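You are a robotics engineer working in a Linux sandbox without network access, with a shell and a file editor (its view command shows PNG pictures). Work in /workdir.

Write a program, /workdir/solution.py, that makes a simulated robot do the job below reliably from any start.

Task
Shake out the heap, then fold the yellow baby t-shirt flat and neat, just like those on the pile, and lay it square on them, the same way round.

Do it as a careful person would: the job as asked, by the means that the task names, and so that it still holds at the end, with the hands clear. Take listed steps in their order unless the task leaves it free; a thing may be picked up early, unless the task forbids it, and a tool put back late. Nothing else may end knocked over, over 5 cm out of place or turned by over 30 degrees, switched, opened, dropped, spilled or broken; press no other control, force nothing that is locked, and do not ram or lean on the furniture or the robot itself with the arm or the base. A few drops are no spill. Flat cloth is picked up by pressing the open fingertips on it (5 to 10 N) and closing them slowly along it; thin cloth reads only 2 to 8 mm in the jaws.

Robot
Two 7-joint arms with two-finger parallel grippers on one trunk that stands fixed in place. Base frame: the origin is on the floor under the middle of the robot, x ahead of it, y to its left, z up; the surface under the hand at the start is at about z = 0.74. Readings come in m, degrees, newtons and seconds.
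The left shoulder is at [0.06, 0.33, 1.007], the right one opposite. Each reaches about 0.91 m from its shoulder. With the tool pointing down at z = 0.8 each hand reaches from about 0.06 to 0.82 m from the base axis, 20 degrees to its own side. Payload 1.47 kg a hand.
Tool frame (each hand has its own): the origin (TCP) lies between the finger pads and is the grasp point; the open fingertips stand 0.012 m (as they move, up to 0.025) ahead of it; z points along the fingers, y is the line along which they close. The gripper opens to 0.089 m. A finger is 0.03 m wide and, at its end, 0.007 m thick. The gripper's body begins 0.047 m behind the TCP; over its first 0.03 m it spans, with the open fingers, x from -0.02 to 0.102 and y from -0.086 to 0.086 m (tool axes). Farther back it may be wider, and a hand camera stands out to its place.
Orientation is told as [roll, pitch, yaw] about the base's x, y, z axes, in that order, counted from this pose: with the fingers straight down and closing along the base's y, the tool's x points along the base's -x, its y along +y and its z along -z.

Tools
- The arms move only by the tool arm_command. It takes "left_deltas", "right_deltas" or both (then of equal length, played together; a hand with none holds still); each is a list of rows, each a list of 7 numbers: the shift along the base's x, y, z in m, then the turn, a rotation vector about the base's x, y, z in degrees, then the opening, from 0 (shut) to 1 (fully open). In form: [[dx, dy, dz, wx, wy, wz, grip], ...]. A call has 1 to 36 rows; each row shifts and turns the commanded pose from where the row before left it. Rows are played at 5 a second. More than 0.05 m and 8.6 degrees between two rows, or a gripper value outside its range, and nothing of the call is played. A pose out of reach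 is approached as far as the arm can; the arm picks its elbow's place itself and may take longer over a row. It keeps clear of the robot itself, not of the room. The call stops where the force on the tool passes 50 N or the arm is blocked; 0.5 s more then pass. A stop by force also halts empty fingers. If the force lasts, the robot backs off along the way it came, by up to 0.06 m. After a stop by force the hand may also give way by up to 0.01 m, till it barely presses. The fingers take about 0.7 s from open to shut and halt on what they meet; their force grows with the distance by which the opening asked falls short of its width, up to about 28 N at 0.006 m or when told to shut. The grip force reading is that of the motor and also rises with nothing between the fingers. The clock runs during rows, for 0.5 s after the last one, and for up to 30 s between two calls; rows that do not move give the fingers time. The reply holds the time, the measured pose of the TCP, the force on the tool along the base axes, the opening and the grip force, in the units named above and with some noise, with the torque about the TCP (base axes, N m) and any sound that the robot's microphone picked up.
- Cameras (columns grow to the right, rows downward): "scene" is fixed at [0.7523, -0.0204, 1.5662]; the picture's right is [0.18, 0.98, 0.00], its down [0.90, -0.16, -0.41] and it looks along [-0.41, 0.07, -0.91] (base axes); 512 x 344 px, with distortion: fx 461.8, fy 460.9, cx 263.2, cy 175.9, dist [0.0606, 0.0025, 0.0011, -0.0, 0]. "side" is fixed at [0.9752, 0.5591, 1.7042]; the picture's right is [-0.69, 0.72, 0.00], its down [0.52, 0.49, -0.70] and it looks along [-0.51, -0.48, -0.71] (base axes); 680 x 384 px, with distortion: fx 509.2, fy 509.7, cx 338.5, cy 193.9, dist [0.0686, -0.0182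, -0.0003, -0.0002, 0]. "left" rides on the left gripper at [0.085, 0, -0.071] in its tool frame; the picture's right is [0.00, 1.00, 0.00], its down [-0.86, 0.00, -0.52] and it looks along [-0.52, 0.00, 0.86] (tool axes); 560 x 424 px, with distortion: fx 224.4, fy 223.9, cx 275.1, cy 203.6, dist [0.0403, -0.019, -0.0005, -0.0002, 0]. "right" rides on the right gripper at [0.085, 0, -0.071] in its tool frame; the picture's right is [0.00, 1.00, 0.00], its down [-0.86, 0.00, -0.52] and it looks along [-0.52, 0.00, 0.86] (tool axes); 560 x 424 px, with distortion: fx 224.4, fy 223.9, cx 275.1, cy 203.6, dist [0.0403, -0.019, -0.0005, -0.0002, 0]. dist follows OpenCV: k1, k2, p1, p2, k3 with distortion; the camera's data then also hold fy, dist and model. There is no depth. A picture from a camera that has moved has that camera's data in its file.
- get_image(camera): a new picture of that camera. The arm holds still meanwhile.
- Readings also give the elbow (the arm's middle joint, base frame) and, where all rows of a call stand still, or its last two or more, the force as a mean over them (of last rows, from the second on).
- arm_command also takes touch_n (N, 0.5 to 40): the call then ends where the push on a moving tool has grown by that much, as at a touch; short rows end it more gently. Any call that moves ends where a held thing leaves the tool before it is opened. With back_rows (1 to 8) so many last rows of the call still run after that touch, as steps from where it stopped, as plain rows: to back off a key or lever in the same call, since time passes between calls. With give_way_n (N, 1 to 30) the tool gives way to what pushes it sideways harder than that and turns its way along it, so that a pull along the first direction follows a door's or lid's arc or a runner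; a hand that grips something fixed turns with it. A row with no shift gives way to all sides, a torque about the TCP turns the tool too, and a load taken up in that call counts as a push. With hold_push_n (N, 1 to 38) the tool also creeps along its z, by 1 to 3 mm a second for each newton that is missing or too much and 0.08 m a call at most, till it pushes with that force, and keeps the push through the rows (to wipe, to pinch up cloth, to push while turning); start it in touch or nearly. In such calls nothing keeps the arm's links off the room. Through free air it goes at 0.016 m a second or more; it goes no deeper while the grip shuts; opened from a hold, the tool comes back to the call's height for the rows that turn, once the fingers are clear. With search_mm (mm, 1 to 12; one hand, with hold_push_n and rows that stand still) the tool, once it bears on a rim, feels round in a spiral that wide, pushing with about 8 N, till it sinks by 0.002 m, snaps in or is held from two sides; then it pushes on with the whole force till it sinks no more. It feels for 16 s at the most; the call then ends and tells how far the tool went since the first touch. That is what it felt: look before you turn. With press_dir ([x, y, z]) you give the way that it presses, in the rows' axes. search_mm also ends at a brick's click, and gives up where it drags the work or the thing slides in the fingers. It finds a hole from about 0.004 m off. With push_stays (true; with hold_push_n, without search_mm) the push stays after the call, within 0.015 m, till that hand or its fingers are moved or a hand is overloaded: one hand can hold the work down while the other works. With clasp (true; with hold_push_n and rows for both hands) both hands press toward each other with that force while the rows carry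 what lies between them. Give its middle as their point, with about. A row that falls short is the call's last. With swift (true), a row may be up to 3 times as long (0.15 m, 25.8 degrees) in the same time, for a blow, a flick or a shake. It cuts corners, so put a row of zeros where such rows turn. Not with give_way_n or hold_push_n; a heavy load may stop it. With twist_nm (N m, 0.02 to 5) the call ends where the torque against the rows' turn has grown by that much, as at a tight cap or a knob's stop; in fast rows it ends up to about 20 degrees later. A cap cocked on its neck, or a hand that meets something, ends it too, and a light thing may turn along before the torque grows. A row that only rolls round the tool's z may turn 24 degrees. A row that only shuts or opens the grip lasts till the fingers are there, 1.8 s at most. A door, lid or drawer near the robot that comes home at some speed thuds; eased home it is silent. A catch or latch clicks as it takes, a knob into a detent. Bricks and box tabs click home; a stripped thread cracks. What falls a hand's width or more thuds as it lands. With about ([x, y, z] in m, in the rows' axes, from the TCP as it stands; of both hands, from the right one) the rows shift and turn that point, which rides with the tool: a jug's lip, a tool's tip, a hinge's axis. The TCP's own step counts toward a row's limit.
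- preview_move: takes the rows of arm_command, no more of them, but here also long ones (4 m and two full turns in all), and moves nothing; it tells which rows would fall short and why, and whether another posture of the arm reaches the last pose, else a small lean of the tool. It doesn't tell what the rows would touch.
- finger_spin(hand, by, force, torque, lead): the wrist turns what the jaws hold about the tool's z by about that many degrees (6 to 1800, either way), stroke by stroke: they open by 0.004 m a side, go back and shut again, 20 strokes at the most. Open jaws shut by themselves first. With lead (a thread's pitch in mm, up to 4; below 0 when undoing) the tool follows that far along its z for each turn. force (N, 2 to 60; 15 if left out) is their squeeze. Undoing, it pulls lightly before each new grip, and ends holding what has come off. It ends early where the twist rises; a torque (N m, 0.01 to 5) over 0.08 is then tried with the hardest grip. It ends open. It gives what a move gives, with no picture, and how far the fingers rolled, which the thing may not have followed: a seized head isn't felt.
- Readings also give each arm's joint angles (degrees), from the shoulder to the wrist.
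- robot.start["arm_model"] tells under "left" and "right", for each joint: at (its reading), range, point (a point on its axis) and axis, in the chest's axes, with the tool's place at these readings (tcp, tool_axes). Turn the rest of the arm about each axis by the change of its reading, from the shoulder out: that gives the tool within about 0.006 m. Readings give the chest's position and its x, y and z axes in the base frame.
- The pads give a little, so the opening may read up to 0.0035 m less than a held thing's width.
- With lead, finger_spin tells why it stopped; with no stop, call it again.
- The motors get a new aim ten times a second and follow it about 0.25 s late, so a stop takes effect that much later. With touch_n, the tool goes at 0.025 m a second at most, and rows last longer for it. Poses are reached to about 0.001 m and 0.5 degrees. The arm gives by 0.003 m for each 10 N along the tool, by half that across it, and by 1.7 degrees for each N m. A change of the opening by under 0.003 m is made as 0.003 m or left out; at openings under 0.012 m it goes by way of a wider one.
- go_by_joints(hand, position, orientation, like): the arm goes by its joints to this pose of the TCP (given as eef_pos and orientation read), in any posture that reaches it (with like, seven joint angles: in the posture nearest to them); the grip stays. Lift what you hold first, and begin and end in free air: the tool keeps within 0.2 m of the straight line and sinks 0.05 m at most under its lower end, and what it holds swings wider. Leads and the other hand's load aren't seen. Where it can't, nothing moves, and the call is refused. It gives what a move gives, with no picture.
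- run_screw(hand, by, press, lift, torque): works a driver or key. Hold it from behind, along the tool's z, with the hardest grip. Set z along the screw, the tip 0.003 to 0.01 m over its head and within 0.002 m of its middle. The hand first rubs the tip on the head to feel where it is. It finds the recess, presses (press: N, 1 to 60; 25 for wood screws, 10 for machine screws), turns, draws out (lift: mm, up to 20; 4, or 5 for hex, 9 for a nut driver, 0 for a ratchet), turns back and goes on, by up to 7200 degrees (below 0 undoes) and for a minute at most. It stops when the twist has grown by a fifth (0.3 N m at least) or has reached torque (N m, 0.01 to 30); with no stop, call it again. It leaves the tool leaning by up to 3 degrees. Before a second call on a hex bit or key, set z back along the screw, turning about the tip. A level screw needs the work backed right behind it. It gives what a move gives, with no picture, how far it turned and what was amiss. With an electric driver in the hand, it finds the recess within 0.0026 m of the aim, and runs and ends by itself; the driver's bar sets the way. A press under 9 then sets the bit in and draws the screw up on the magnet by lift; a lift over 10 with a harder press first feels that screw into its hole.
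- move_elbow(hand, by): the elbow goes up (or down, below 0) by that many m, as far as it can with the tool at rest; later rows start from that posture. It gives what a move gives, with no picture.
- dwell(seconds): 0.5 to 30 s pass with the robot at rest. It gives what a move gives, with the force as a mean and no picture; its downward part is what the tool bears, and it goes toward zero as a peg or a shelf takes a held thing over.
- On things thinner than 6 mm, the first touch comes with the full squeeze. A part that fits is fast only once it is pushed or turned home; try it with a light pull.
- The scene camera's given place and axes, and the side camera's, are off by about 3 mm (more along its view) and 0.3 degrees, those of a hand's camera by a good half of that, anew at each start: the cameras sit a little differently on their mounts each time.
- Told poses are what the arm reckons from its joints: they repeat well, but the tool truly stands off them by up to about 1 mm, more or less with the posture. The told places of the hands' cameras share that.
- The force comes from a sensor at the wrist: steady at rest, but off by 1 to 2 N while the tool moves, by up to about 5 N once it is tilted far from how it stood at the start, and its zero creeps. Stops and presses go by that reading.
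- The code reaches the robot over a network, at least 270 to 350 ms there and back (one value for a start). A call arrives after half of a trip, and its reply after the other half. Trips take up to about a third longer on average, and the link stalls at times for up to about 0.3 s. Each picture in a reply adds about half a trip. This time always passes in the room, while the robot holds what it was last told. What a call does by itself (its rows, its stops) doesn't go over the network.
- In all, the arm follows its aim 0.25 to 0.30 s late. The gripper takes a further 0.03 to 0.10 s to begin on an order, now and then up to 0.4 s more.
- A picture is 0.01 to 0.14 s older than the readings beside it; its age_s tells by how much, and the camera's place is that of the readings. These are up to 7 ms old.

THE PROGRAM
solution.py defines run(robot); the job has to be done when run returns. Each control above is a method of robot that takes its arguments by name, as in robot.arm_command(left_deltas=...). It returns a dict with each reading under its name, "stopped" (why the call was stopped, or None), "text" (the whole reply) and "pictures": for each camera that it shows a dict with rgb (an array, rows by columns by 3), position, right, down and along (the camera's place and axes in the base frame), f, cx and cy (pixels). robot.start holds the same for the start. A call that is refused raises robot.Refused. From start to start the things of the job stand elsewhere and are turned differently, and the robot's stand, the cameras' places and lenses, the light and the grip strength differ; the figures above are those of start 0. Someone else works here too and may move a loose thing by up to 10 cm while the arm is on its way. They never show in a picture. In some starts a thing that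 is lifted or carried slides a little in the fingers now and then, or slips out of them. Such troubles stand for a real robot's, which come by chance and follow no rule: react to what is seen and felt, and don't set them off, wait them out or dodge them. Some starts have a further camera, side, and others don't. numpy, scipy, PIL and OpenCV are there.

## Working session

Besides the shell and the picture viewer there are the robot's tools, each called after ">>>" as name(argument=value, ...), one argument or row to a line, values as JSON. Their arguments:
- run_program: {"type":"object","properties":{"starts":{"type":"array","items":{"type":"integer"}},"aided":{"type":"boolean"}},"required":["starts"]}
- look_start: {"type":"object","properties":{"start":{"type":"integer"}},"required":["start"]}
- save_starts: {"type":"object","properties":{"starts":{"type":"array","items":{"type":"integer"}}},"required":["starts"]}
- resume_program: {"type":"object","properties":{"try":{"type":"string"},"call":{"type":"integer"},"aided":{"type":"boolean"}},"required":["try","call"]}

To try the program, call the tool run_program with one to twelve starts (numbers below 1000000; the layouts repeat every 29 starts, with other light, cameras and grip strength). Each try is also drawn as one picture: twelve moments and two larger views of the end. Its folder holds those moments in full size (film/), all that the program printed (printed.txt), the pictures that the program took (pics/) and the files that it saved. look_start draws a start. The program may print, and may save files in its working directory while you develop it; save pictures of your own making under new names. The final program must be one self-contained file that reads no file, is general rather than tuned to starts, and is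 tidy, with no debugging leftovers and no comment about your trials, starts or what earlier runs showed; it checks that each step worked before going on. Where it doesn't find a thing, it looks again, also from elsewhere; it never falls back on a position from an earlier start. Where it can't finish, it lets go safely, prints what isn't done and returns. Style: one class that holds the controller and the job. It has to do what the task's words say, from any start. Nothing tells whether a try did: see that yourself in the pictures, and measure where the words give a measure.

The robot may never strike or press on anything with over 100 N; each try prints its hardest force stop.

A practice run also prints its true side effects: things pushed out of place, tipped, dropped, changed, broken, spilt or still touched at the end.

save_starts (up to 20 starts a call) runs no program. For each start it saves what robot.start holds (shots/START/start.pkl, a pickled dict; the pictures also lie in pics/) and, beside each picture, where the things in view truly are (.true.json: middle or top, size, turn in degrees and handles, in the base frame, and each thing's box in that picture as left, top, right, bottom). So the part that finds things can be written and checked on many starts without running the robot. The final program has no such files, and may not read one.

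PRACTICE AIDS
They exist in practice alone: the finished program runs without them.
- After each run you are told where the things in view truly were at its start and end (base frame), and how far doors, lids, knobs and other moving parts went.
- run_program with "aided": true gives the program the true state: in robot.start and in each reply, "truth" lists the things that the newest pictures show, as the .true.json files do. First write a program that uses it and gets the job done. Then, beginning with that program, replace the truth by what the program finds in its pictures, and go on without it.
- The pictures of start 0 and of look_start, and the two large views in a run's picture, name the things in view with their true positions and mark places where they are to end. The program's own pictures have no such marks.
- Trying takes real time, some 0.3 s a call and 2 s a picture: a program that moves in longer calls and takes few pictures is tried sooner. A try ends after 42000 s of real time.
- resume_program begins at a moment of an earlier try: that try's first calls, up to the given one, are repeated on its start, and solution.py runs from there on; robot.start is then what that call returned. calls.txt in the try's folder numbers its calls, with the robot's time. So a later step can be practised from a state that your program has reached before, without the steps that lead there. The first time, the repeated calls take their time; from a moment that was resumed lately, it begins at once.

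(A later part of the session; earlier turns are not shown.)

```bash
cd /workdir; ls dev; wc -l dev/*.py solution.py; cat dev/core.py
```

```text
__pycache__
base.py
col.py
core.py
core_008.py
core_020.py
core_021.py
ed.py
exp.py
fake.py
geo.py
hooks.py
lg.sh
mk.sh
mont.py
o.py
panto.py
panto2.py
show.py
t1.py
t10.py
t11.py
t12.py
t13.py
t14.py
t15.py
t16.py
t17.py
t18.py
t19.py
t2.py
t20.py
t21.py
t3.py
t4.py
t5.py
t6.py
t7.py
t8.py
t9.py
   107 dev/base.py
    22 dev/col.py
  1050 dev/core.py
   553 dev/core_008.py
   916 dev/core_020.py
  1040 dev/core_021.py
    12 dev/ed.py
    35 dev/exp.py
    22 dev/fake.py
    27 dev/geo.py
    88 dev/hooks.py
    11 dev/mont.py
    14 dev/o.py
    15 dev/panto.py
    21 dev/panto2.py
    11 dev/show.py
    16 dev/t1.py
    13 dev/t10.py
    11 dev/t11.py
    35 dev/t12.py
    20 dev/t13.py
    16 dev/t14.py
    11 dev/t15.py
    16 dev/t16.py
    31 dev/t17.py
    35 dev/t18.py
    19 dev/t19.py
     5 dev/t2.py
     7 dev/t20.py
    29 dev/t21.py
     4 dev/t3.py
    12 dev/t4.py
    16 dev/t5.py
    13 dev/t6.py
     5 dev/t7.py
    20 dev/t8.py
    18 dev/t9.py
  1173 solution.py
  5469 total
"""Shake out a t-shirt, fold it like those on the pile and lay it on them."""
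import contextlib
import itertools

import cv2
import numpy as np
from scipy import ndimage, optimize
from scipy.spatial.transform import Rotation

TABLE_Z = 0.74
CLOTH_Z = 0.744
PILE_Z = 0.789
TIME_LIMIT = 1200
SHOULDER = {"left": np.array([0.06, 0.33, 1.007]), "right": np.array([0.06, -0.33, 1.007])}
SIDE = {"left": 1, "right": -1}
OTHER = {"left": "right", "right": "left"}
FINGERS_DOWN = np.diag([-1.0, 1.0, -1.0])
CAMERA_AT = np.array([0.085, 0.0, -0.071])
FULL_GAP = 0.089
HELD_GAP = 0.0012
FINGERTIP = 0.025
# Balls (x, y, z, radius in the tool's frame) that cover fingers, body, camera and wrist.
HAND_BALLS = np.array([(0, 0, 0.01, 0.018), (0, 0.04, -0.04, 0.03), (0, -0.04, -0.04, 0.03), (0, 0, -0.09, 0.042),
                       (0.085, 0, -0.078, 0.02), (-0.045, 0, -0.11, 0.022), (0, 0, -0.16, 0.045), (0, 0, -0.24, 0.055)])

# Top view of the table: cell [i, j] lies at GRID_ORIGIN + CELL * (i, j).
CELL = 0.002
GRID_ORIGIN = np.array([0.10, -0.75])
GRID = GRID_ORIGIN + CELL * np.stack(np.mgrid[:420, :720], axis=-1)

# One half of the flat shirt: (from the hem towards the neck, from the middle outwards).
HEM = (0.0, 0.125)
ARMPIT = (0.200, 0.129)
CUFF_LOW = (0.188, 0.166)
CUFF_TOP = (0.250, 0.208)
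SEAM_TOP = (0.300, 0.115)
COLLAR = (0.335, 0.047)
NAPE = (0.324, 0.0)
MIDDLE = (0.167, 0.0)
PACKET = np.array([0.176, 0.163])


class ShirtFolder:
    """Controller and job. A hand's pose is [x, y, z, yaw, tilt about x, tilt about y, grip]."""

    def __init__(self, robot):
        self.robot = robot
        self.state = robot.start
        self.yaw = {hand: self.rough_yaw(hand) for hand in SIDE}
        self.grip = {hand: min(1.0, self.state[hand + "_finger_gap"] / FULL_GAP) for hand in SIDE}
        self.goal, self.holding = {}, set()
        self.edges = []
        self.board = self.pile = None
        self.carried = False
        self.spot = np.array([0.5, 0.0])
        self.ahead = np.array([1.0, 0.0])

    # ---------------------------------------------------------------- geometry

    @staticmethod
    def angle(vector):
        return float(np.degrees(np.arctan2(vector[1], vector[0])))

    @staticmethod
    def heading(degrees):
        return np.array([np.cos(np.radians(degrees)), np.sin(np.radians(degrees))])

    @staticmethod
    def unit(vector):
        return vector / max(np.linalg.norm(vector), 1e-9)

    @staticmethod
    def left_of(vector):
        return np.array([-vector[1], vector[0]])

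    @staticmethod
    def axes(yaw, tilt):
        lean = Rotation.from_rotvec([tilt[0], tilt[1], 0], degrees=True)
        return (lean * Rotation.from_euler("z", yaw, degrees=True)).as_matrix() @ FINGERS_DOWN

    def lean(self, direction, degrees):
        """The tilt that swings the fingertips towards a level direction."""
        return -self.left_of(self.unit(direction[:2])) * degrees

    @staticmethod
    def stretch(hand, tips, along):
        """Distance from shoulder to wrist with the fingers along given directions; the arm is straight at 0.649 m."""
        offset = tips - 0.272 * along - SHOULDER[hand]
        depth = (offset * along).sum(axis=-1)
        return np.hypot(depth, np.linalg.norm(offset - depth[..., None] * along, axis=-1) - 0.076)

    def strain(self, hand, tips, along):
        """By how much the arm would be too straight or too bent, or its wrist too near the trunk."""
        stretch = self.stretch(hand, tips, along)
        return (stretch - 0.635).clip(0) + 0.3 * (0.27 - stretch).clip(0) + (0.26 - (tips - 0.272 * along)[..., 0]).clip(0)

    def stretch_of_arm(self, hand, point, tilt):
        along = self.axes(0, tilt)[:, 2]
        return self.stretch(hand, point + FINGERTIP * along, along)

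    def tilt_to_reach(self, hand, point, direction=None, limit=0.62):
        """The least tilt, outwards or along a given line, with which the hand gets to a point."""
        outwards = (point - SHOULDER[hand])[:2]
        direction = outwards if direction is None else direction * np.sign(direction @ outwards)
        tilts = [self.lean(direction, degrees) for degrees in range(0, 72, 2)]
        return min(tilts, key=lambda tilt: max(self.stretch_of_arm(hand, point, tilt), limit))

    def mid_yaw(self, hand, point):
        """The yaw at which the last joint is in the middle of its range."""
        return self.angle(point[:2] - SHOULDER[hand][:2]) + 180 * SIDE[hand]

    def yaw_for(self, hand, point, camera_side):
        """The yaw within the wrist's range that puts the hand's camera on a given side."""
        middle = self.mid_yaw(hand, point)
        return middle + (self.angle(camera_side) - middle) % 360 - 180

    def slanted(self, hand, tips, direction, degrees):
        """The tilt that points the fingertips back along a direction of travel, as far as reach and trunk allow."""
        options, onwards = [], np.array([*(0.015 * self.unit(direction)), 0.02])
        for slant in range(degrees, -46, -5):
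            for sideways in range(-30, 31, 6):
                tilt = self.lean(-direction, slant) + self.lean(self.left_of(direction), sideways)
                along = self.axes(0, tilt)[:, 2]
                options.append((degrees - slant + 1.2 * abs(sideways) + 4000 * self.strain(hand, tips + onwards, along), tilt))
        return min(options, key=lambda option: option[0])[1]

    def balls(self, pose):
        return pose[:3] + HAND_BALLS[:, :3] @ self.axes(pose[3], pose[4:6]).T

    def headroom(self, pose):
        """How far the hand may sink before its knuckles, body or camera come too near the table."""
        heights = self.balls(pose)[:, 2] - HAND_BALLS[:, 3] - TABLE_Z
        return min(heights[1:3].min(), heights[3:].min() - 0.012)

    @staticmethod
    def gap_between(balls, others):
        return (np.linalg.norm(balls[:, None] - others, axis=2) - HAND_BALLS[:, 3:] - HAND_BALLS[:, 3]).min()

    def aim(self, hand, tips, along, camera):
        """The waypoint with the fingertips at a point, the fingers along a direction and the camera to a side."""
        tilt = self.lean(along, np.degrees(np.arccos(-along[2])))
        level = Rotation.from_rotvec([-tilt[0], -tilt[1], 0], degrees=True).apply([*camera, 0] - along * (along[:2] @ camera))
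        return dict(tips=tips, tilt=tilt, yaw=self.yaw_for(hand, tips, level))

    def on_shirt(self, frame, points):
        """Shirt coordinates to table coordinates; a frame is [x, y, heading] of the hem's middle."""
        up = self.heading(frame[2])
        return frame[:2] + np.asarray(points) @ np.array([up, self.left_of(up)])

    def in_frame(self, frame, points):
        up = self.heading(frame[2])
        return (points - frame[:2]) @ np.array([up, self.left_of(up)]).T

    # ------------------------------------------------------------------ motion

    def position(self, hand):
        return np.array(self.state[hand + "_eef_pos"])

    def rough_yaw(self, hand):
        """The yaw with its full turns, as the last joint tells it."""
        return self.mid_yaw(hand, self.position(hand)) + SIDE[hand] * self.state[hand + "_joint angles"][6]

    def pose(self, hand):
        turn = Rotation.from_euler("xyz", self.state[hand + "_orientation"], degrees=True)
        up = turn.apply([0, 0, 1])
        tilt = self.unit(np.cross([0, 0, 1], up)) * np.degrees(np.arccos(np.clip(up[2], -1, 1)))
        yaw = (Rotation.from_rotvec(-tilt, degrees=True) * turn).as_rotvec(degrees=True)[2]
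        yaw += 360 * round((self.yaw[hand] - yaw) / 360)
        return np.array([*self.position(hand), yaw, *tilt[:2], self.grip[hand]])

    def fingertips(self, hand):
        pose = self.pose(hand)
        return pose[:3] + FINGERTIP * self.axes(0, pose[4:6])[:, 2]

    def next_pose(self, hand, pose, at=None, tips=None, by=None, yaw=None, tilt=None, grip=None, rows=1):
        pose = pose.copy()
        if at is not None or tips is not None:
            pose[:3] = tips if at is None else at
        if by is not None:
            pose[:3] += by
        if yaw is not None:
            pose[3] = yaw
        if tilt is not None:
            pose[4:6] = self.tilt_to_reach(hand, pose[:3]) if isinstance(tilt, str) else tilt
        if tips is not None:
            pose[:3] -= FINGERTIP * self.axes(0, pose[4:6])[:, 2]
        if grip is not None:
            pose[6] = grip
        pose[2] -= min(0, self.headroom(pose))
        return pose, rows

    @staticmethod
    def steps(start, end, step, rows=1):
        """The poses of the hands after each of the rows that take them from start to end."""
        change = end - start
        turn = (abs(change[:, 3]) + np.linalg.norm(change[:, 4:6], axis=1)).max()
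        count = max(rows, np.linalg.norm(change[:, :3], axis=1).max() / step, turn / (20 if step > 0.05 else 8))
        return list(np.linspace(start, end, int(np.ceil(count - 1e-6)) + 1)[1:])

    def plan(self, ways, step):
        path = [np.array([self.pose(hand) for hand in ways])]
        for index in range(max(map(len, ways.values()))):
            goals, rows = zip(*[self.next_pose(hand, last, **(way[index] if index < len(way) else {}))
                                for (hand, way), last in zip(ways.items(), path[-1])])
            path += self.steps(path[-1], np.array(goals), step, max(rows))
        return path

    def clearance(self, ways):
        """The gap between the two hands, all along the way."""
        poses, gaps = {hand: self.pose(hand) for hand in SIDE}, []
        for moment in self.plan(ways, 0.02):
            poses.update(zip(ways, moment))
            gaps.append(self.gap_between(*map(self.balls, poses.values())))
        return np.array(gaps)

    def move(self, ways, step=0.045, **options):
        """Take one or both hands through their waypoints (arguments of next_pose) in step."""
        gaps = self.clearance(ways)
        if gaps.min() < min(0, gaps[0] - 0.003):
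            raise RuntimeError("the hands would meet")
        start, *rest = self.plan(ways, step)
        self.goal.update(zip(ways, rest[-1]))
        if step > 0.05:
            options["swift"] = True
        for _ in range(8):
            lead = self.steps(start, rest[0], step)[:-1]
            part = np.array([start, *lead, *rest][:37])
            for hand, poses in zip(ways, part.swapaxes(0, 1)):
                options[hand + "_deltas"] = [self.row(a, b) for a, b in zip(poses, poses[1:])]
            self.state = self.robot.arm_command(**options)
            fell_short, reached = "out of reach" in self.state["text"], len(part) - 1
            if fell_short or self.state["stopped"]:
                misses = np.linalg.norm(part[::-1, :, :3] - [self.position(hand) for hand in ways], axis=2)
                reached -= misses.sum(axis=1).argmin()
            for hand, pose in zip(ways, part[reached]):
                self.yaw[hand], self.grip[hand] = pose[3], pose[6]
            self.check_hold()
            if self.state["stopped"]:
                if "touch_n" in options:
                    return
                raise RuntimeError("the arm was stopped: " + self.state["stopped"])
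            start, rest = part[reached], rest[max(fell_short, reached - len(lead)):]
            if not rest:
                return
            if fell_short:
                start, rest = np.array([self.pose(hand) for hand in ways]), rest[len(rest) // 3:]

    def shortfall(self, hand):
        return np.linalg.norm(self.position(hand) - self.goal[hand][:3])

    def easy_posture(self, hand, pose):
        """Rough joint angles for a pose, with no joint near its end."""
        twist = np.clip(SIDE[hand] * (pose[3] - self.mid_yaw(hand, pose)), -170, 170)
        return np.array([-SIDE[hand] * self.angle(pose[:3] - SHOULDER[hand]), 0, 0, 110, 0, 80, twist])

    def wound_up(self, hand):
        off = abs(self.state[hand + "_joint angles"] - self.easy_posture(hand, self.pose(hand)))
        return off[::2].max() > 75

    def change_posture(self, hand, pose):
        turn = Rotation.from_matrix(self.axes(pose[3], pose[4:6]) @ FINGERS_DOWN)
        try:
            self.state = self.robot.go_by_joints(hand=hand, position=pose[:3].tolist(),
                                                 orientation=turn.as_euler("xyz", degrees=True).tolist(),
                                                 like=self.easy_posture(hand, pose).tolist())
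        except self.robot.Refused:
            return
        self.yaw[hand] = self.rough_yaw(hand)

    def in_turn(self, ways):
        """The ways timed so that the hands keep clear of each other: together, one after the other, or roundabout."""
        def timings(ways):
            yield ways
            for first in ways if len(ways) == 2 else ():
                yield {first: ways[first], OTHER[first]: [{}] * len(ways[first]) + ways[OTHER[first]]}

        def after(first, then):
            count = max(map(len, first.values()))
            return {hand: (first[hand] + [{}] * count)[:count] + then[hand] for hand in then}

        options = list(timings(ways))
        if not self.holding and len(ways) == 2:
            apart = self.unit((self.position("left") - self.position("right")) * [1, 1, 0])
            parting = {hand: [dict(by=0.025 * side * apart)] for hand, side in SIDE.items()}
            options += [after(parting, timing) for timing in timings(ways)]
            options += [after(out, timing) for out in timings({hand: self.parking(hand) for hand in SIDE})
                        for timing in timings(ways)]
        margins = []
        for option in options:
            gaps = self.clearance(option)
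            margins.append(gaps.min())
            if gaps.min() > min(0.03, gaps[0] - 0.002, gaps[-1] - 0.002):
                break
        return options[np.argmax(margins)]

    def travel(self, ways, step=0.10):
        """Move through free air; an empty arm that falls short, or has wound up its shoulder, changes its posture."""
< truncated lines 378-879 >
...head - 0.3 * bluntness).argmax()])
        distances = [np.linalg.norm(end[0] - free[0]) for end in ends]
        if min(distances) < 0.08 or max(distances) < 0.27:
            return None
        return self.pair(free, ends[np.argmax(distances)])

    def shows_lines(self, view, field, frame):
        """Whether thin dark lines cross the middle of the shirt."""
        strip = self.on_shirt(frame, np.stack(np.mgrid[0.05:0.27:CELL, -0.024:0.024:CELL], axis=-1))
        light = self.sample(view["light"], strip)
        lines = (ndimage.grey_closing(light, 5) - light) * (self.sample(field, strip) < -0.006)
        return np.median(lines.max(axis=0)) > 0.06

    def read_shirt(self, shirt, view):
        """Fit the flat shirt to what is seen: its frame, how far its outline is off, and whether it lies face up.
        If its top has flopped over, a shirt that lies face up shows its lettering or its nape, but no flower."""
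        field = self.distance_field(shirt)
        frame, hem = self.fit_hem(field)
        parts = [np.array(part) * [1, side] for part in ([SEAM_TOP, COLLAR, NAPE], [(0.17, ARMPIT[1]), HEM, (0, 0)]) for side in (1, -1)]

        def misfits(frame, count=4):
            return np.concatenate([self.misfit(field, frame, part) for part in parts[:count]])

        if abs(misfits(frame, 2)).mean() < 0.015:
            frame = optimize.least_squares(misfits, frame, loss="soft_l1", f_scale=0.003, x_scale=[0.01, 0.01, 3]).x
        frame[2] %= 360
        neck, flower = abs(misfits(frame, 2)).mean(), (view["pink"] & shirt).sum() * CELL ** 2
        face_up = flower > 1e-4 if neck < 0.04 else flower < 3e-4 and self.shows_lines(view, field, frame)
        return dict(shirt=shirt, frame=frame, hem=hem, neck=neck, body=abs(misfits(frame)).mean(), face_up=face_up)

    def next_step(self, seen, steps):
        """What to do with the shirt as it lies, after the steps taken since it was last a heap."""
        heading = seen["frame"][2]
        if seen["body"] < 0.0045 and seen["neck"] < 0.007 and not seen["face_up"] and 180 < heading < 290:
            return "fold"
        hem_at_hand = 130 < heading < 290 and steps.count("hem") < (3 if seen["neck"] < 0.02 else 2)
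        if hem_at_hand and seen["hem"] < (0.006 if seen["neck"] < 0.02 else 0.0045):
            return "hem"
        return "cuffs" if steps == ["heap"] and self.find_cuffs(seen["shirt"]) else "heap"

    def lay_flat(self):
        """Work on the shirt until it lies flat and face down; returns its reading."""
        steps = []
        for attempt in range(30):
            if self.state["time"] > TIME_LIMIT:
                break
            shirt, view = self.find_shirt()
            if shirt is None and not self.carried:
                raise RuntimeError("the shirt was not found")
            seen = None if shirt is None else self.read_shirt(shirt, view)
            step = "heap" if shirt is None else self.next_step(seen, steps)
            if step == "fold":
                return seen
            try:
                if step == "heap":
                    steps = []
                    self.pick_up(shirt, 70 * attempt)
                    self.shake_out(3 if attempt else 2)
                    self.spread()
                steps.append(step)
                if step == "cuffs":
                    self.pinch(self.find_cuffs(shirt))
                    self.spread()
                if step == "hem":
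                    self.lay_by_hem(seen)
            except RuntimeError as mishap:
                self.let_go(mishap)
        raise RuntimeError("the shirt could not be laid flat")

    def let_go(self, reason):
        """After a mishap: put whatever is still held down on the free part of the table, and clear the hands."""
        print("Starting over:", reason)
        held = [hand for hand in self.holding if self.state[hand + "_finger_gap"] > HELD_GAP and self.position(hand)[2] > 0.80]
        keeper = min(held, key=lambda hand: np.linalg.norm(self.position(hand)[:2] - self.spot), default=None)
        self.holding = set()
        for hand in SIDE:
            with contextlib.suppress(RuntimeError, self.robot.Refused):
                if hand != keeper:
                    self.move({hand: [dict(grip=0.5, rows=3), dict(by=[0, 0, 0.07 * (self.position(hand)[2] < 0.95)])]})
        with contextlib.suppress(RuntimeError, self.robot.Refused):
            if keeper:
                self.holding = {keeper}
                self.travel({keeper: [dict(at=[*self.spot, TABLE_Z + 0.42], tilt="reach")], OTHER[keeper]: self.parking(OTHER[keeper])})
                self.move({keeper: [dict(at=[*self.spot, TABLE_Z + 0.10], tilt="reach")]})
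                self.release([keeper], 0.06)
        self.holding = set()

    # ----------------------------------------------------------------- folding

    def pinch_side(self, seen, side):
        """Pinch the hem corner and the cuff of one side; returns the shirt coordinates of what each hand holds."""
        up = self.heading(seen["frame"][2])
        points = self.in_frame(seen["frame"], GRID[seen["shirt"]]) * [1, side]
        sleeve, hem = points[points[:, 0] > CUFF_LOW[0] + 0.02], points[abs(points[:, 0] - 0.02) < 0.012]
        if len(sleeve) == 0 or len(hem) == 0:
            raise RuntimeError("the shirt has shifted")
        cuff = sleeve[sleeve[:, 1] > sleeve[:, 1].max() - 0.02]
        edges = {"left": (0.02, hem[:, 1].max() - 0.007, -up, 0.036),
                 "right": (cuff[:, 0].mean(), cuff[:, 1].max() - 0.012, up, 0.045)}
        self.pinch({hand: (self.on_shirt(seen["frame"], (u, v * side)), camera_side, gap)
                    for hand, (u, v, camera_side, gap) in edges.items()}, drift=-side * self.left_of(up))
        return {hand: np.array([u, v - gap / 2]) for hand, (u, v, _, gap) in edges.items()}

    def swing_over(self, landings, top, slant):
        """Carry pinched edges in an arc to their landing points."""
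        ways = {}
        for hand, landing in landings.items():
            start, first_tilt = self.fingertips(hand), self.pose(hand)[4:6]
            travel = landing - start[:2]
            end = np.array([*landing, top])
            tilt = self.slanted(hand, end, travel, slant)
            ways[hand] = []
            for share in np.linspace(0, 1, 9)[1:]:
                tips = start + (end - start) * (1 - np.cos(np.pi * share)) / 2
                tips[2] += max(0.4 * np.linalg.norm(travel), 0.02) * np.sin(np.pi * share)
                ways[hand].append(dict(tips=tips, tilt=first_tilt + (tilt - first_tilt) * share))
        self.move(ways, step=0.03)

    def fold_side(self, seen, side, line):
        """Fold one side and its sleeve in over the back, at a distance from the shirt's middle.
        The sleeve is held on to, and drawn in further, until the fold is seen to lie on its line."""
        frame, held = seen["frame"], self.pinch_side(seen, side)
        inwards = -side * self.left_of(self.heading(frame[2]))
        lines = {"left": line - 0.001, "right": line + 0.008}
        self.swing_over({hand: self.on_shirt(frame, (u, (2 * lines[hand] - v) * side)) for hand, (u, v) in held.items()},
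                        CLOTH_Z + 0.012, 45)
        self.release(["left"], 0.025, 0.02 * inwards)
        for _ in range(2):
            picture = self.look("left", self.on_shirt(frame, (0.07, 0.11 * side)), 0.30, -side * inwards)
            view = self.top_view(picture, TABLE_Z + 0.006)
            points = self.in_frame(frame, GRID[view["cloth"] & (self.room(GRID)[1] > 0)]) * [1, side]
            excess = np.median(self.side_edges(points[points[:, 1] < 0.2], 0.20, 0.285)[1]) - line
            if excess < 0.004:
                break
            pull = inwards * min(excess, 0.025)
            tips = self.fingertips("right")
            self.move({"right": [dict(tips=point, tilt=self.slanted("right", point, inwards, 45), rows=2)
                                 for point in (tips + [*pull, 0.008], tips + [*(2 * pull), 0])]})
        self.release(["right"], 0.025, 0.02 * inwards)

    def fold_in_half(self, frame, hem_middle, top_middle, width):
        """Fold the hem up to the shoulders, a hand on each of its corners."""
        up, heading, width = self.heading(frame[2]), frame[2] + 180, max(width - 0.032, 0.12)
        start, landing = self.on_shirt(frame, [(0.02, hem_middle), (0.3, top_middle)])
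        plans = []
        for near in SIDE:
            grasps = self.edge_grasps(start - 0.014 * up, up, width, 0.04, near)
            arc = [self.hold_edge(start + (landing - start) * (1 - np.cos(np.pi * share)) / 2,
                                  CLOTH_Z + 0.018 * share + 0.11 * np.sin(np.pi * share), heading, 35 * share, width, near)
                   for share in np.linspace(0, 1, 9)[1:]]
            plans.append((self.plan_pinch(grasps, either_way=False)[0] + arc[-1][1], grasps, [point for point, _ in arc]))
        _, grasps, arc = min(plans, key=lambda plan: plan[0])
        self.pinch(grasps, CLOTH_Z + 0.004, up, either_way=False)
        self.move_both(arc, step=0.03)
        self.release(SIDE, 0.025, 0.015 * up)

    def look_at_fold(self, frame, middle, height):
        """The cloth as it lies after a fold: its mask, and its points in shirt coordinates."""
        near = self.on_shirt(frame, (middle, 0))
        shirt = self.shirt_in(self.top_view(self.look(self.nearer_hand(near), near, 0.38), TABLE_Z + height))
        if shirt is None:
            raise RuntimeError("the shirt is not where it was folded")
        return shirt, self.in_frame(frame, GRID[shirt])

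    @staticmethod
    def side_edges(points, first, last):
        """Where the right and the left edge lie, at places along the shirt."""
        slices = [points[abs(points[:, 0] - u) < 0.004, 1] for u in np.arange(first, last, 0.01)]
        if min(map(len, slices)) == 0:
            raise RuntimeError("the shirt has bunched up")
        return np.array([(v.min(), v.max()) for v in slices]).T

    def fold(self, seen):
        """Fold the sides in and the hem up; returns the folded edge's middle, the way to the collar and the width."""
        frame, line = seen["frame"], 0.081
        for side in (-1, 1):
            self.fold_side(seen, side, line)
            seen["shirt"], points = self.look_at_fold(frame, MIDDLE[0], 0.006)
            right, left = self.side_edges(points, 0.025, 0.285)
            if abs((left if side > 0 else -right) - 0.081).max() > 0.022:
                raise RuntimeError("a side is not folded straight")
            line = np.clip(0.162 + np.median(right), 0.076, 0.086)
        if abs(left - right - PACKET[1]).max() > 0.024:
            raise RuntimeError("the shirt is not folded to its width")
        self.fold_in_half(frame, (left[0] + right[0]) / 2, (left[-1] + right[-1]) / 2, left[0] - right[0])
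        _, points = self.look_at_fold(frame, 0.245, 0.012)
        low, high = np.percentile(points, [0.5, 99.5], axis=0)
        if abs(high - low - PACKET).max() > 0.024 or len(points) * CELL ** 2 < 0.8 * np.prod(high - low):
            raise RuntimeError("the folded shirt is not square")
        right, left = np.median(self.side_edges(points, low[0] + 0.02, low[0] + 0.05), axis=1) + [0.015, -0.015]
        corners = self.on_shirt(frame, [(points[abs(points[:, 1] - v) < 0.006, 0].min(), v) for v in (right, left)])
        return corners.mean(axis=0), self.left_of(self.unit(corners[0] - corners[1])), left - right

    # ---------------------------------------------------------------- stacking

    def over_pile(self):
        """The places (middle, height, heading, slant) of the folded edge that draw the hanging packet onto the pile."""
        way = self.heading(self.pile[2])
        end = self.pile[:2] - 0.056 * way
        slant = np.interp(end[0], [0.32, 0.46], [15, 40])
        return [(end + ahead * way, PILE_Z + height, self.pile[2], slant * share)
                for ahead, height, share in ((0.15, 0.19, 0), (0.15, 0.155, 0), (0.11, 0.12, 0.2), (0.06, 0.07, 0.5),
                                             (0.02, 0.035, 0.9), (0, 0.02, 1))]

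    def carry_to_pile(self, fold, up, width):
        """Pinch the corners of the folded edge, let the packet hang, and draw it face up onto the pile."""
        self.follow_pile(self.look("right", self.pile[:2], 0.42))
        heading = self.pile[2] + (self.angle(-up) - self.pile[2] + 180) % 360 - 180
        width = max(width, 0.12)
        self.pinch(self.edge_grasps(fold + 0.012 * up, up, width, 0.05), CLOTH_Z + 0.008, 0.5 * up, either_way=False)
        self.carried = True
        over, height = self.over_pile()[0][:2]
        way = [(fold + ahead * up, TABLE_Z + rise, heading + turned * (self.pile[2] - heading), 0)
               for ahead, rise, turned in ((0.05, 0.09, 0.03), (0.11, 0.16, 0.13), (0.14, 0.23, 0.33))]
        way += [(way[-1][0] * (1 - share) + over * share, height, np.interp(share, [0, 0.7], [way[-1][2], self.pile[2]]), 0)
                for share in np.linspace(0, 1, 7)[1:]]
        self.move_both([self.hold_edge(*place, width)[0] for place in way], step=0.03)
        self.follow_pile(self.picture("right"), 0.015)
        self.move_both([self.hold_edge(*place, width)[0] for place in self.over_pile()], step=0.02)
        self.release(SIDE, 0.03, -0.03 * self.heading(self.pile[2]))

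    def check_stack(self):
        """The shirt's outline keeps to the pile's, and its print lies as it should."""
        picture = self.look("right", self.pile[:2], 0.42)
        self.follow_pile(picture)
        view = self.top_view(picture, PILE_Z + 0.01)
        on_board = self.room(GRID)[1] < 0
        stack = max(self.blobs(view["cloth"], 0.01), key=lambda blob: (blob & on_board).sum(), default=None)
        flowers = None if stack is None else self.find_print(view, stack)
        if flowers is None:
            raise RuntimeError("the shirt's front does not show on the pile")
        points, pink = self.in_frame(self.pile, GRID[stack]), self.in_frame(self.pile, flowers[0])
        beyond = abs(np.percentile(points, [0.3, 99.7], axis=0)) - PACKET / 2
        self.verdict = beyond, pink, self.angle(flowers[1]) - self.pile[2]
        if beyond.max() > 0.022:
            raise RuntimeError("the shirt does not lie square on the pile")

    # --------------------------------------------------------------------- job

    def run(self):
        undone = "the shirt is not shaken out, folded or on the pile"
        while self.state["time"] < TIME_LIMIT and undone:
            try:
                if not self.edges:
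                    self.survey()
                self.carry_to_pile(*self.fold(self.lay_flat()))
                self.check_stack()
                undone = None
            except (RuntimeError, self.robot.Refused) as mishap:
                self.let_go(mishap)
        self.travel({hand: self.parking(hand) for hand in SIDE})
        print("Not done: " + undone if undone else "The shirt lies folded on the pile.")
```

```bash
cd /workdir; cat dev/hooks.py dev/exp.py dev/mk.sh dev/show.py dev/ed.py
```

```text
# ======================= development hooks =======================
import time, pickle, traceback, os, json
WALL=6600
class Watchdog(Exception): pass
class Logged:
    def __init__(s, robot):
        s._r=robot; s.start=robot.start; s.Refused=robot.Refused; s.t0=time.time(); s.n=0; s.f=open('log.txt','a'); s.truth=robot.start.get('truth'); s.job=None
    def say(s,*a): print(*a,file=s.f,flush=True)
    def __getattr__(s,name):
        def call(**kw):
            if time.time()-s.t0>WALL or s.n>520: raise Watchdog()
            r=getattr(s._r,name)(**kw); s.n+=1
            if r.get('truth'): s.truth=r['truth']
            who='/'.join(f.name for f in traceback.extract_stack()[-5:-1] if f.name not in('move','move_both','run','<module>','call'))
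            if name=='get_image':
                y=[t for t in (r.get('truth') or []) if t['name'].startswith('yellow')]
                s.say('[%d] pic'%s.n,kw['camera'],*([{k:y[0].get(k) for k in('own_corners','neck','lies_open','top_z')}] if y else []))
            elif 'time' in r:
                s.say('[%d] %s w%.0f t%.1f'%(s.n,who,time.time()-s.t0,r['time']),
                  *['%s %s %s F%s g%.4f j%s'%(h[0].upper(),np.round(r[h+'_eef_pos'],3).tolist(),np.round(r[h+'_orientation']).astype(int).tolist(),r[h+'_wrist_force'],r[h+'_finger_gap'],[round(r[h+'_joint angles'][i]) for i in(0,2,4,6)]) for h in SIDE])
                for l in r['text'].split('\n'):
                    if not any(l.startswith(k) for k in('time','left_','right_','chest','left joints','right joints')) and 'as much as was asked' not in l: s.say('    !',l)
            return r
        return call
class Dev(ShirtFolder):
    def __init__(s,robot):
        robot=Logged(robot)
        if 'time' not in robot.start: robot.start=robot.dwell(seconds=0.5)
        super().__init__(robot); s.say=robot.say; s.last=None
    def look(s,*a,**k):
        s.last=super().look(*a,**k); return s.last
    def snap(s,cam='side'):
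        if cam in s.robot._r.start.get('pictures',{}) or True:
            try: return s.robot.get_image(camera=cam)['pictures'][cam]
            except Exception as e: s.say('no picture',e)
    def draw(s,tag,lines=(),points=(),mask=None,centre=None,half=0.27,z=CLOTH_Z,pic=None):
        res=0.001; c=s.spot if centre is None else centre; pic=pic or s.last
        n=int(2*half/res); g=np.stack(np.mgrid[:n,:n],-1)*-res+c+half
        u,v=s.pixels(pic,np.dstack([g,np.full((n,n),z)]))
        im=cv2.remap(np.ascontiguousarray(pic['rgb'][:,:,::-1]),u.astype(np.float32),v.astype(np.float32),cv2.INTER_CUBIC)
        px=lambda p:np.round((c+half-np.asarray(p))/res)[...,::-1].astype(np.int32)
        if mask is not None:
            for q in px(GRID[mask&~ndimage.binary_erosion(mask)]): cv2.circle(im,tuple(map(int,q)),0,(0,200,0))
        for l in lines: cv2.polylines(im,[px(l)],False,(255,0,0),1)
        for nrm,off in s.edges: cv2.polylines(im,[px([nrm*off+s.left_of(nrm)*k for k in(-2,2)])],False,(255,255,0),1)
        if s.board is not None: cv2.polylines(im,[px(s.board)],True,(255,255,0),1)
        for q in points: cv2.circle(im,tuple(map(int,px(q))),4,(0,0,255),1)
        cv2.putText(im,tag,(4,n-8),0,0.5,(0,0,0),1)
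        cv2.imwrite('v%03d_%s.jpg'%(s.robot.n,tag.split()[0]),im)
    def outline(s,frame):
        h=np.array([HEM,ARMPIT,CUFF_LOW,CUFF_TOP,SEAM_TOP,COLLAR,NAPE]); return s.on_shirt(frame,np.vstack([h,h[::-1]*[1,-1],h[:1]]))
    def read_shirt(s,shirt,view):
        r=super().read_shirt(shirt,view)
        t='read h%.1f b%.1f n%.1f up%d'%(r['hem']*1e3,r['body']*1e3,r['neck']*1e3,r['face_up'])
        s.say('   ',t,r['frame'].round(3).tolist()); s.draw(t,[s.outline(r['frame'])],mask=shirt); return r
    def pinch(s,grasps,*a,**k):
        s.say('    pinch',{h:[np.round(x,3).tolist() for x in g if x is not None] for h,g in grasps.items()})
        s.draw('pinch',[[g[0]+s.left_of(g[1])*g[2]*k/2 for k in(-1,1)] for g in grasps.values() if g[1] is not None],[g[0] for g in grasps.values()])
        return super().pinch(grasps,*a,**k)
    def next_step(s,seen,steps):
        r=super().next_step(seen,steps); s.say('    STEP',r,'t%.0f'%s.state['time']); return r
    def let_go(s,reason):
        s.say('    LETGO',reason,'@','/'.join(f.name for f in traceback.extract_tb(reason.__traceback__))); return super().let_go(reason)
    def survey(s):
        super().survey()
        t=[t for t in (s.robot._r.start.get('truth') or []) if t['name'].startswith('folded')]
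        s.say('    survey pile',s.pile.round(3),s.pile_size.round(3),'true',[(x['centre'],x['yaw']+90) for x in t if x['centre'][2]>.77],'spot',s.spot.round(3),'edges',[(round(s.angle(n)),round(o,3)) for n,o in s.edges])
        s.save()
    def save(s):
        pickle.dump({k:getattr(s,k) for k in('edges','board','spot','ahead','pile','pile_size')},open('survey.pkl','wb'))
    def load(s,run):
        s.__dict__.update(pickle.load(open('/workdir/runs/%s/survey.pkl'%run,'rb'))); s.save()
    def show(s,tag,p=None,h=0.33,z=0.752,half=0.2):
        p=s.spot if p is None else p
        pic=s.look(s.nearer_hand(p),p,h); s.draw(tag,centre=p,half=half,z=z); return pic
    def shot(s,tag,cam):
        p=s.snap(cam)
        if p is not None: cv2.imwrite('v%03d_%s_%s.jpg'%(s.robot.n,tag,cam),p['rgb'][:,:,::-1])
    def oblique(s,tag,p,z=0.76,side=None):
        hand=s.nearer_hand(p); d=s.unit(p-SHOULDER[hand][:2]) if side is None else side
        tilt=s.lean(d,75); yaw=s.yaw_for(hand,p,d)
        tilt=s.lean(-d,25); yaw=s.yaw_for(hand,p,d)
        at=np.array([*(p+0.17*d),z+0.135])-s.axes(yaw,tilt)@CAMERA_AT
        at[2]=max(at[2],z+0.075)
        s.move({hand:[dict(at=at,yaw=yaw,tilt=tilt,grip=1.0),{}]},step=0.1); s.shot(tag,hand)
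        s.move({hand:[dict(by=[0,0,0.08])]})
class Dev2(Dev):
    def look_at_fold(s,frame,middle,height):
        shirt,pts=super().look_at_fold(frame,middle,height)
        lo,hi=np.percentile(pts,[0.5,99.5],axis=0)
        s.draw('fold',centre=s.on_shirt(frame,(middle,0)),half=0.22,z=TABLE_Z+height)
        s.say('    fold u',lo[0].round(3),hi[0].round(3),'size',(hi-lo).round(3),'fill %.2f'%(len(pts)*CELL**2/np.prod(hi-lo)),'widths',[np.round([pts[abs(pts[:,0]-u)<.004,1].min(),pts[abs(pts[:,0]-u)<.004,1].max()],3).tolist() for u in np.linspace(lo[0]+.02,hi[0]-.04,4)])
        return shirt,pts
    def locate_board(s,p):
        fit,f=super().locate_board(p); s.say('    board fit %.2f'%fit,(f-s.pile).round(3))
        if s.holding: cv2.imwrite('v%03d_hang.jpg'%s.robot.n,p['rgb'][:,:,::-1])
        return fit,f
    def check_stack(s):
        try: super().check_stack()
        finally:
            s.say('    verdict',*[np.round(x,3).tolist() for x in getattr(s,'verdict',[])])
            s.draw('end',[s.on_shirt(s.pile,np.array([[1,1],[1,-1],[-1,-1],[-1,1]])*PACKET/2)],centre=s.pile[:2],half=0.15,z=PILE_Z+0.01)
            s.say('    truth',[t for t in s.robot.truth or [] if t['name'].startswith('yellow')])
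def run(robot):
    j=Dev2(robot); n=int(os.getcwd().split('start')[-1].split('_')[0].split('/')[0])
    try:
        if j.state['time']>1:
            import glob
            j.load(sorted(os.path.basename(os.path.dirname(f)) for f in glob.glob('/workdir/runs/*_start%d/survey.pkl'%n))[-1])
        else:
            j.survey()
        for _ in range(3):
            try:
                j.carry_to_pile(*j.fold(j.lay_flat()))
                break
            except (RuntimeError,robot.Refused) as e:
                j.let_go(e)
        else: return
        j.check_stack()
    except Exception as e:
        j.say(traceback.format_exc()); print('ERR',repr(e))
cd /workdir; cat dev/core.py dev/hooks.py dev/${1:-exp}.py > solution.py; python3 -m py_compile solution.py && date
import sys; sys.path.insert(0,'/workdir/dev')
from mont import *
# show.py run cols width pattern...
run=sys.argv[1]; cols=int(sys.argv[2]); w=int(sys.argv[3])
fs=[]
for r in run.split(','):
  for d in sorted(glob.glob(f'/workdir/runs/{r}')):
    for pat in sys.argv[4:] or ['pics/*']:
        fs+=[f for f in sorted(glob.glob(f'{d}/{pat}')) if f[-4:] in('.png','.jpg') and '/000_' not in f]
cv2.imwrite('/workdir/viz/a.jpg',montage([cv2.imread(f) for f in fs],cols,w or None,[f.split('/')[3].split('start')[-1]+' '+os.path.basename(f)[:-4] for f in fs]),[1,88])
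print(len(fs))
import re
class Ed:
    def __init__(s,f='/workdir/dev/core.py'): s.f=f; s.s=open(f).read()
    def span(s,name):
        m=re.search(r'(    @staticmethod\n)?    def %s\('%name,s.s); assert m,name
        n=re.compile(r'\n\n(    @staticmethod|    def |    # ---|\ndef )|\Z').search(s.s,m.end()); return m.start(),n.start()
    def put(s,name,text): a,b=s.span(name); s.s=s.s[:a]+text.strip('\n')+s.s[b:]
    def drop(s,name): a,b=s.span(name); s.s=s.s[:a]+s.s[b+2:]
    def get(s,name): a,b=s.span(name); return s.s[a:b]
    def after(s,name,text): a,b=s.span(name); s.s=s.s[:b]+'\n\n'+text.strip('\n')+s.s[b:]
    def sub(s,a,b): assert s.s.count(a)==1,(a,s.s.count(a)); s.s=s.s.replace(a,b)
    def save(s): open(s.f,'w').write(s.s)
```

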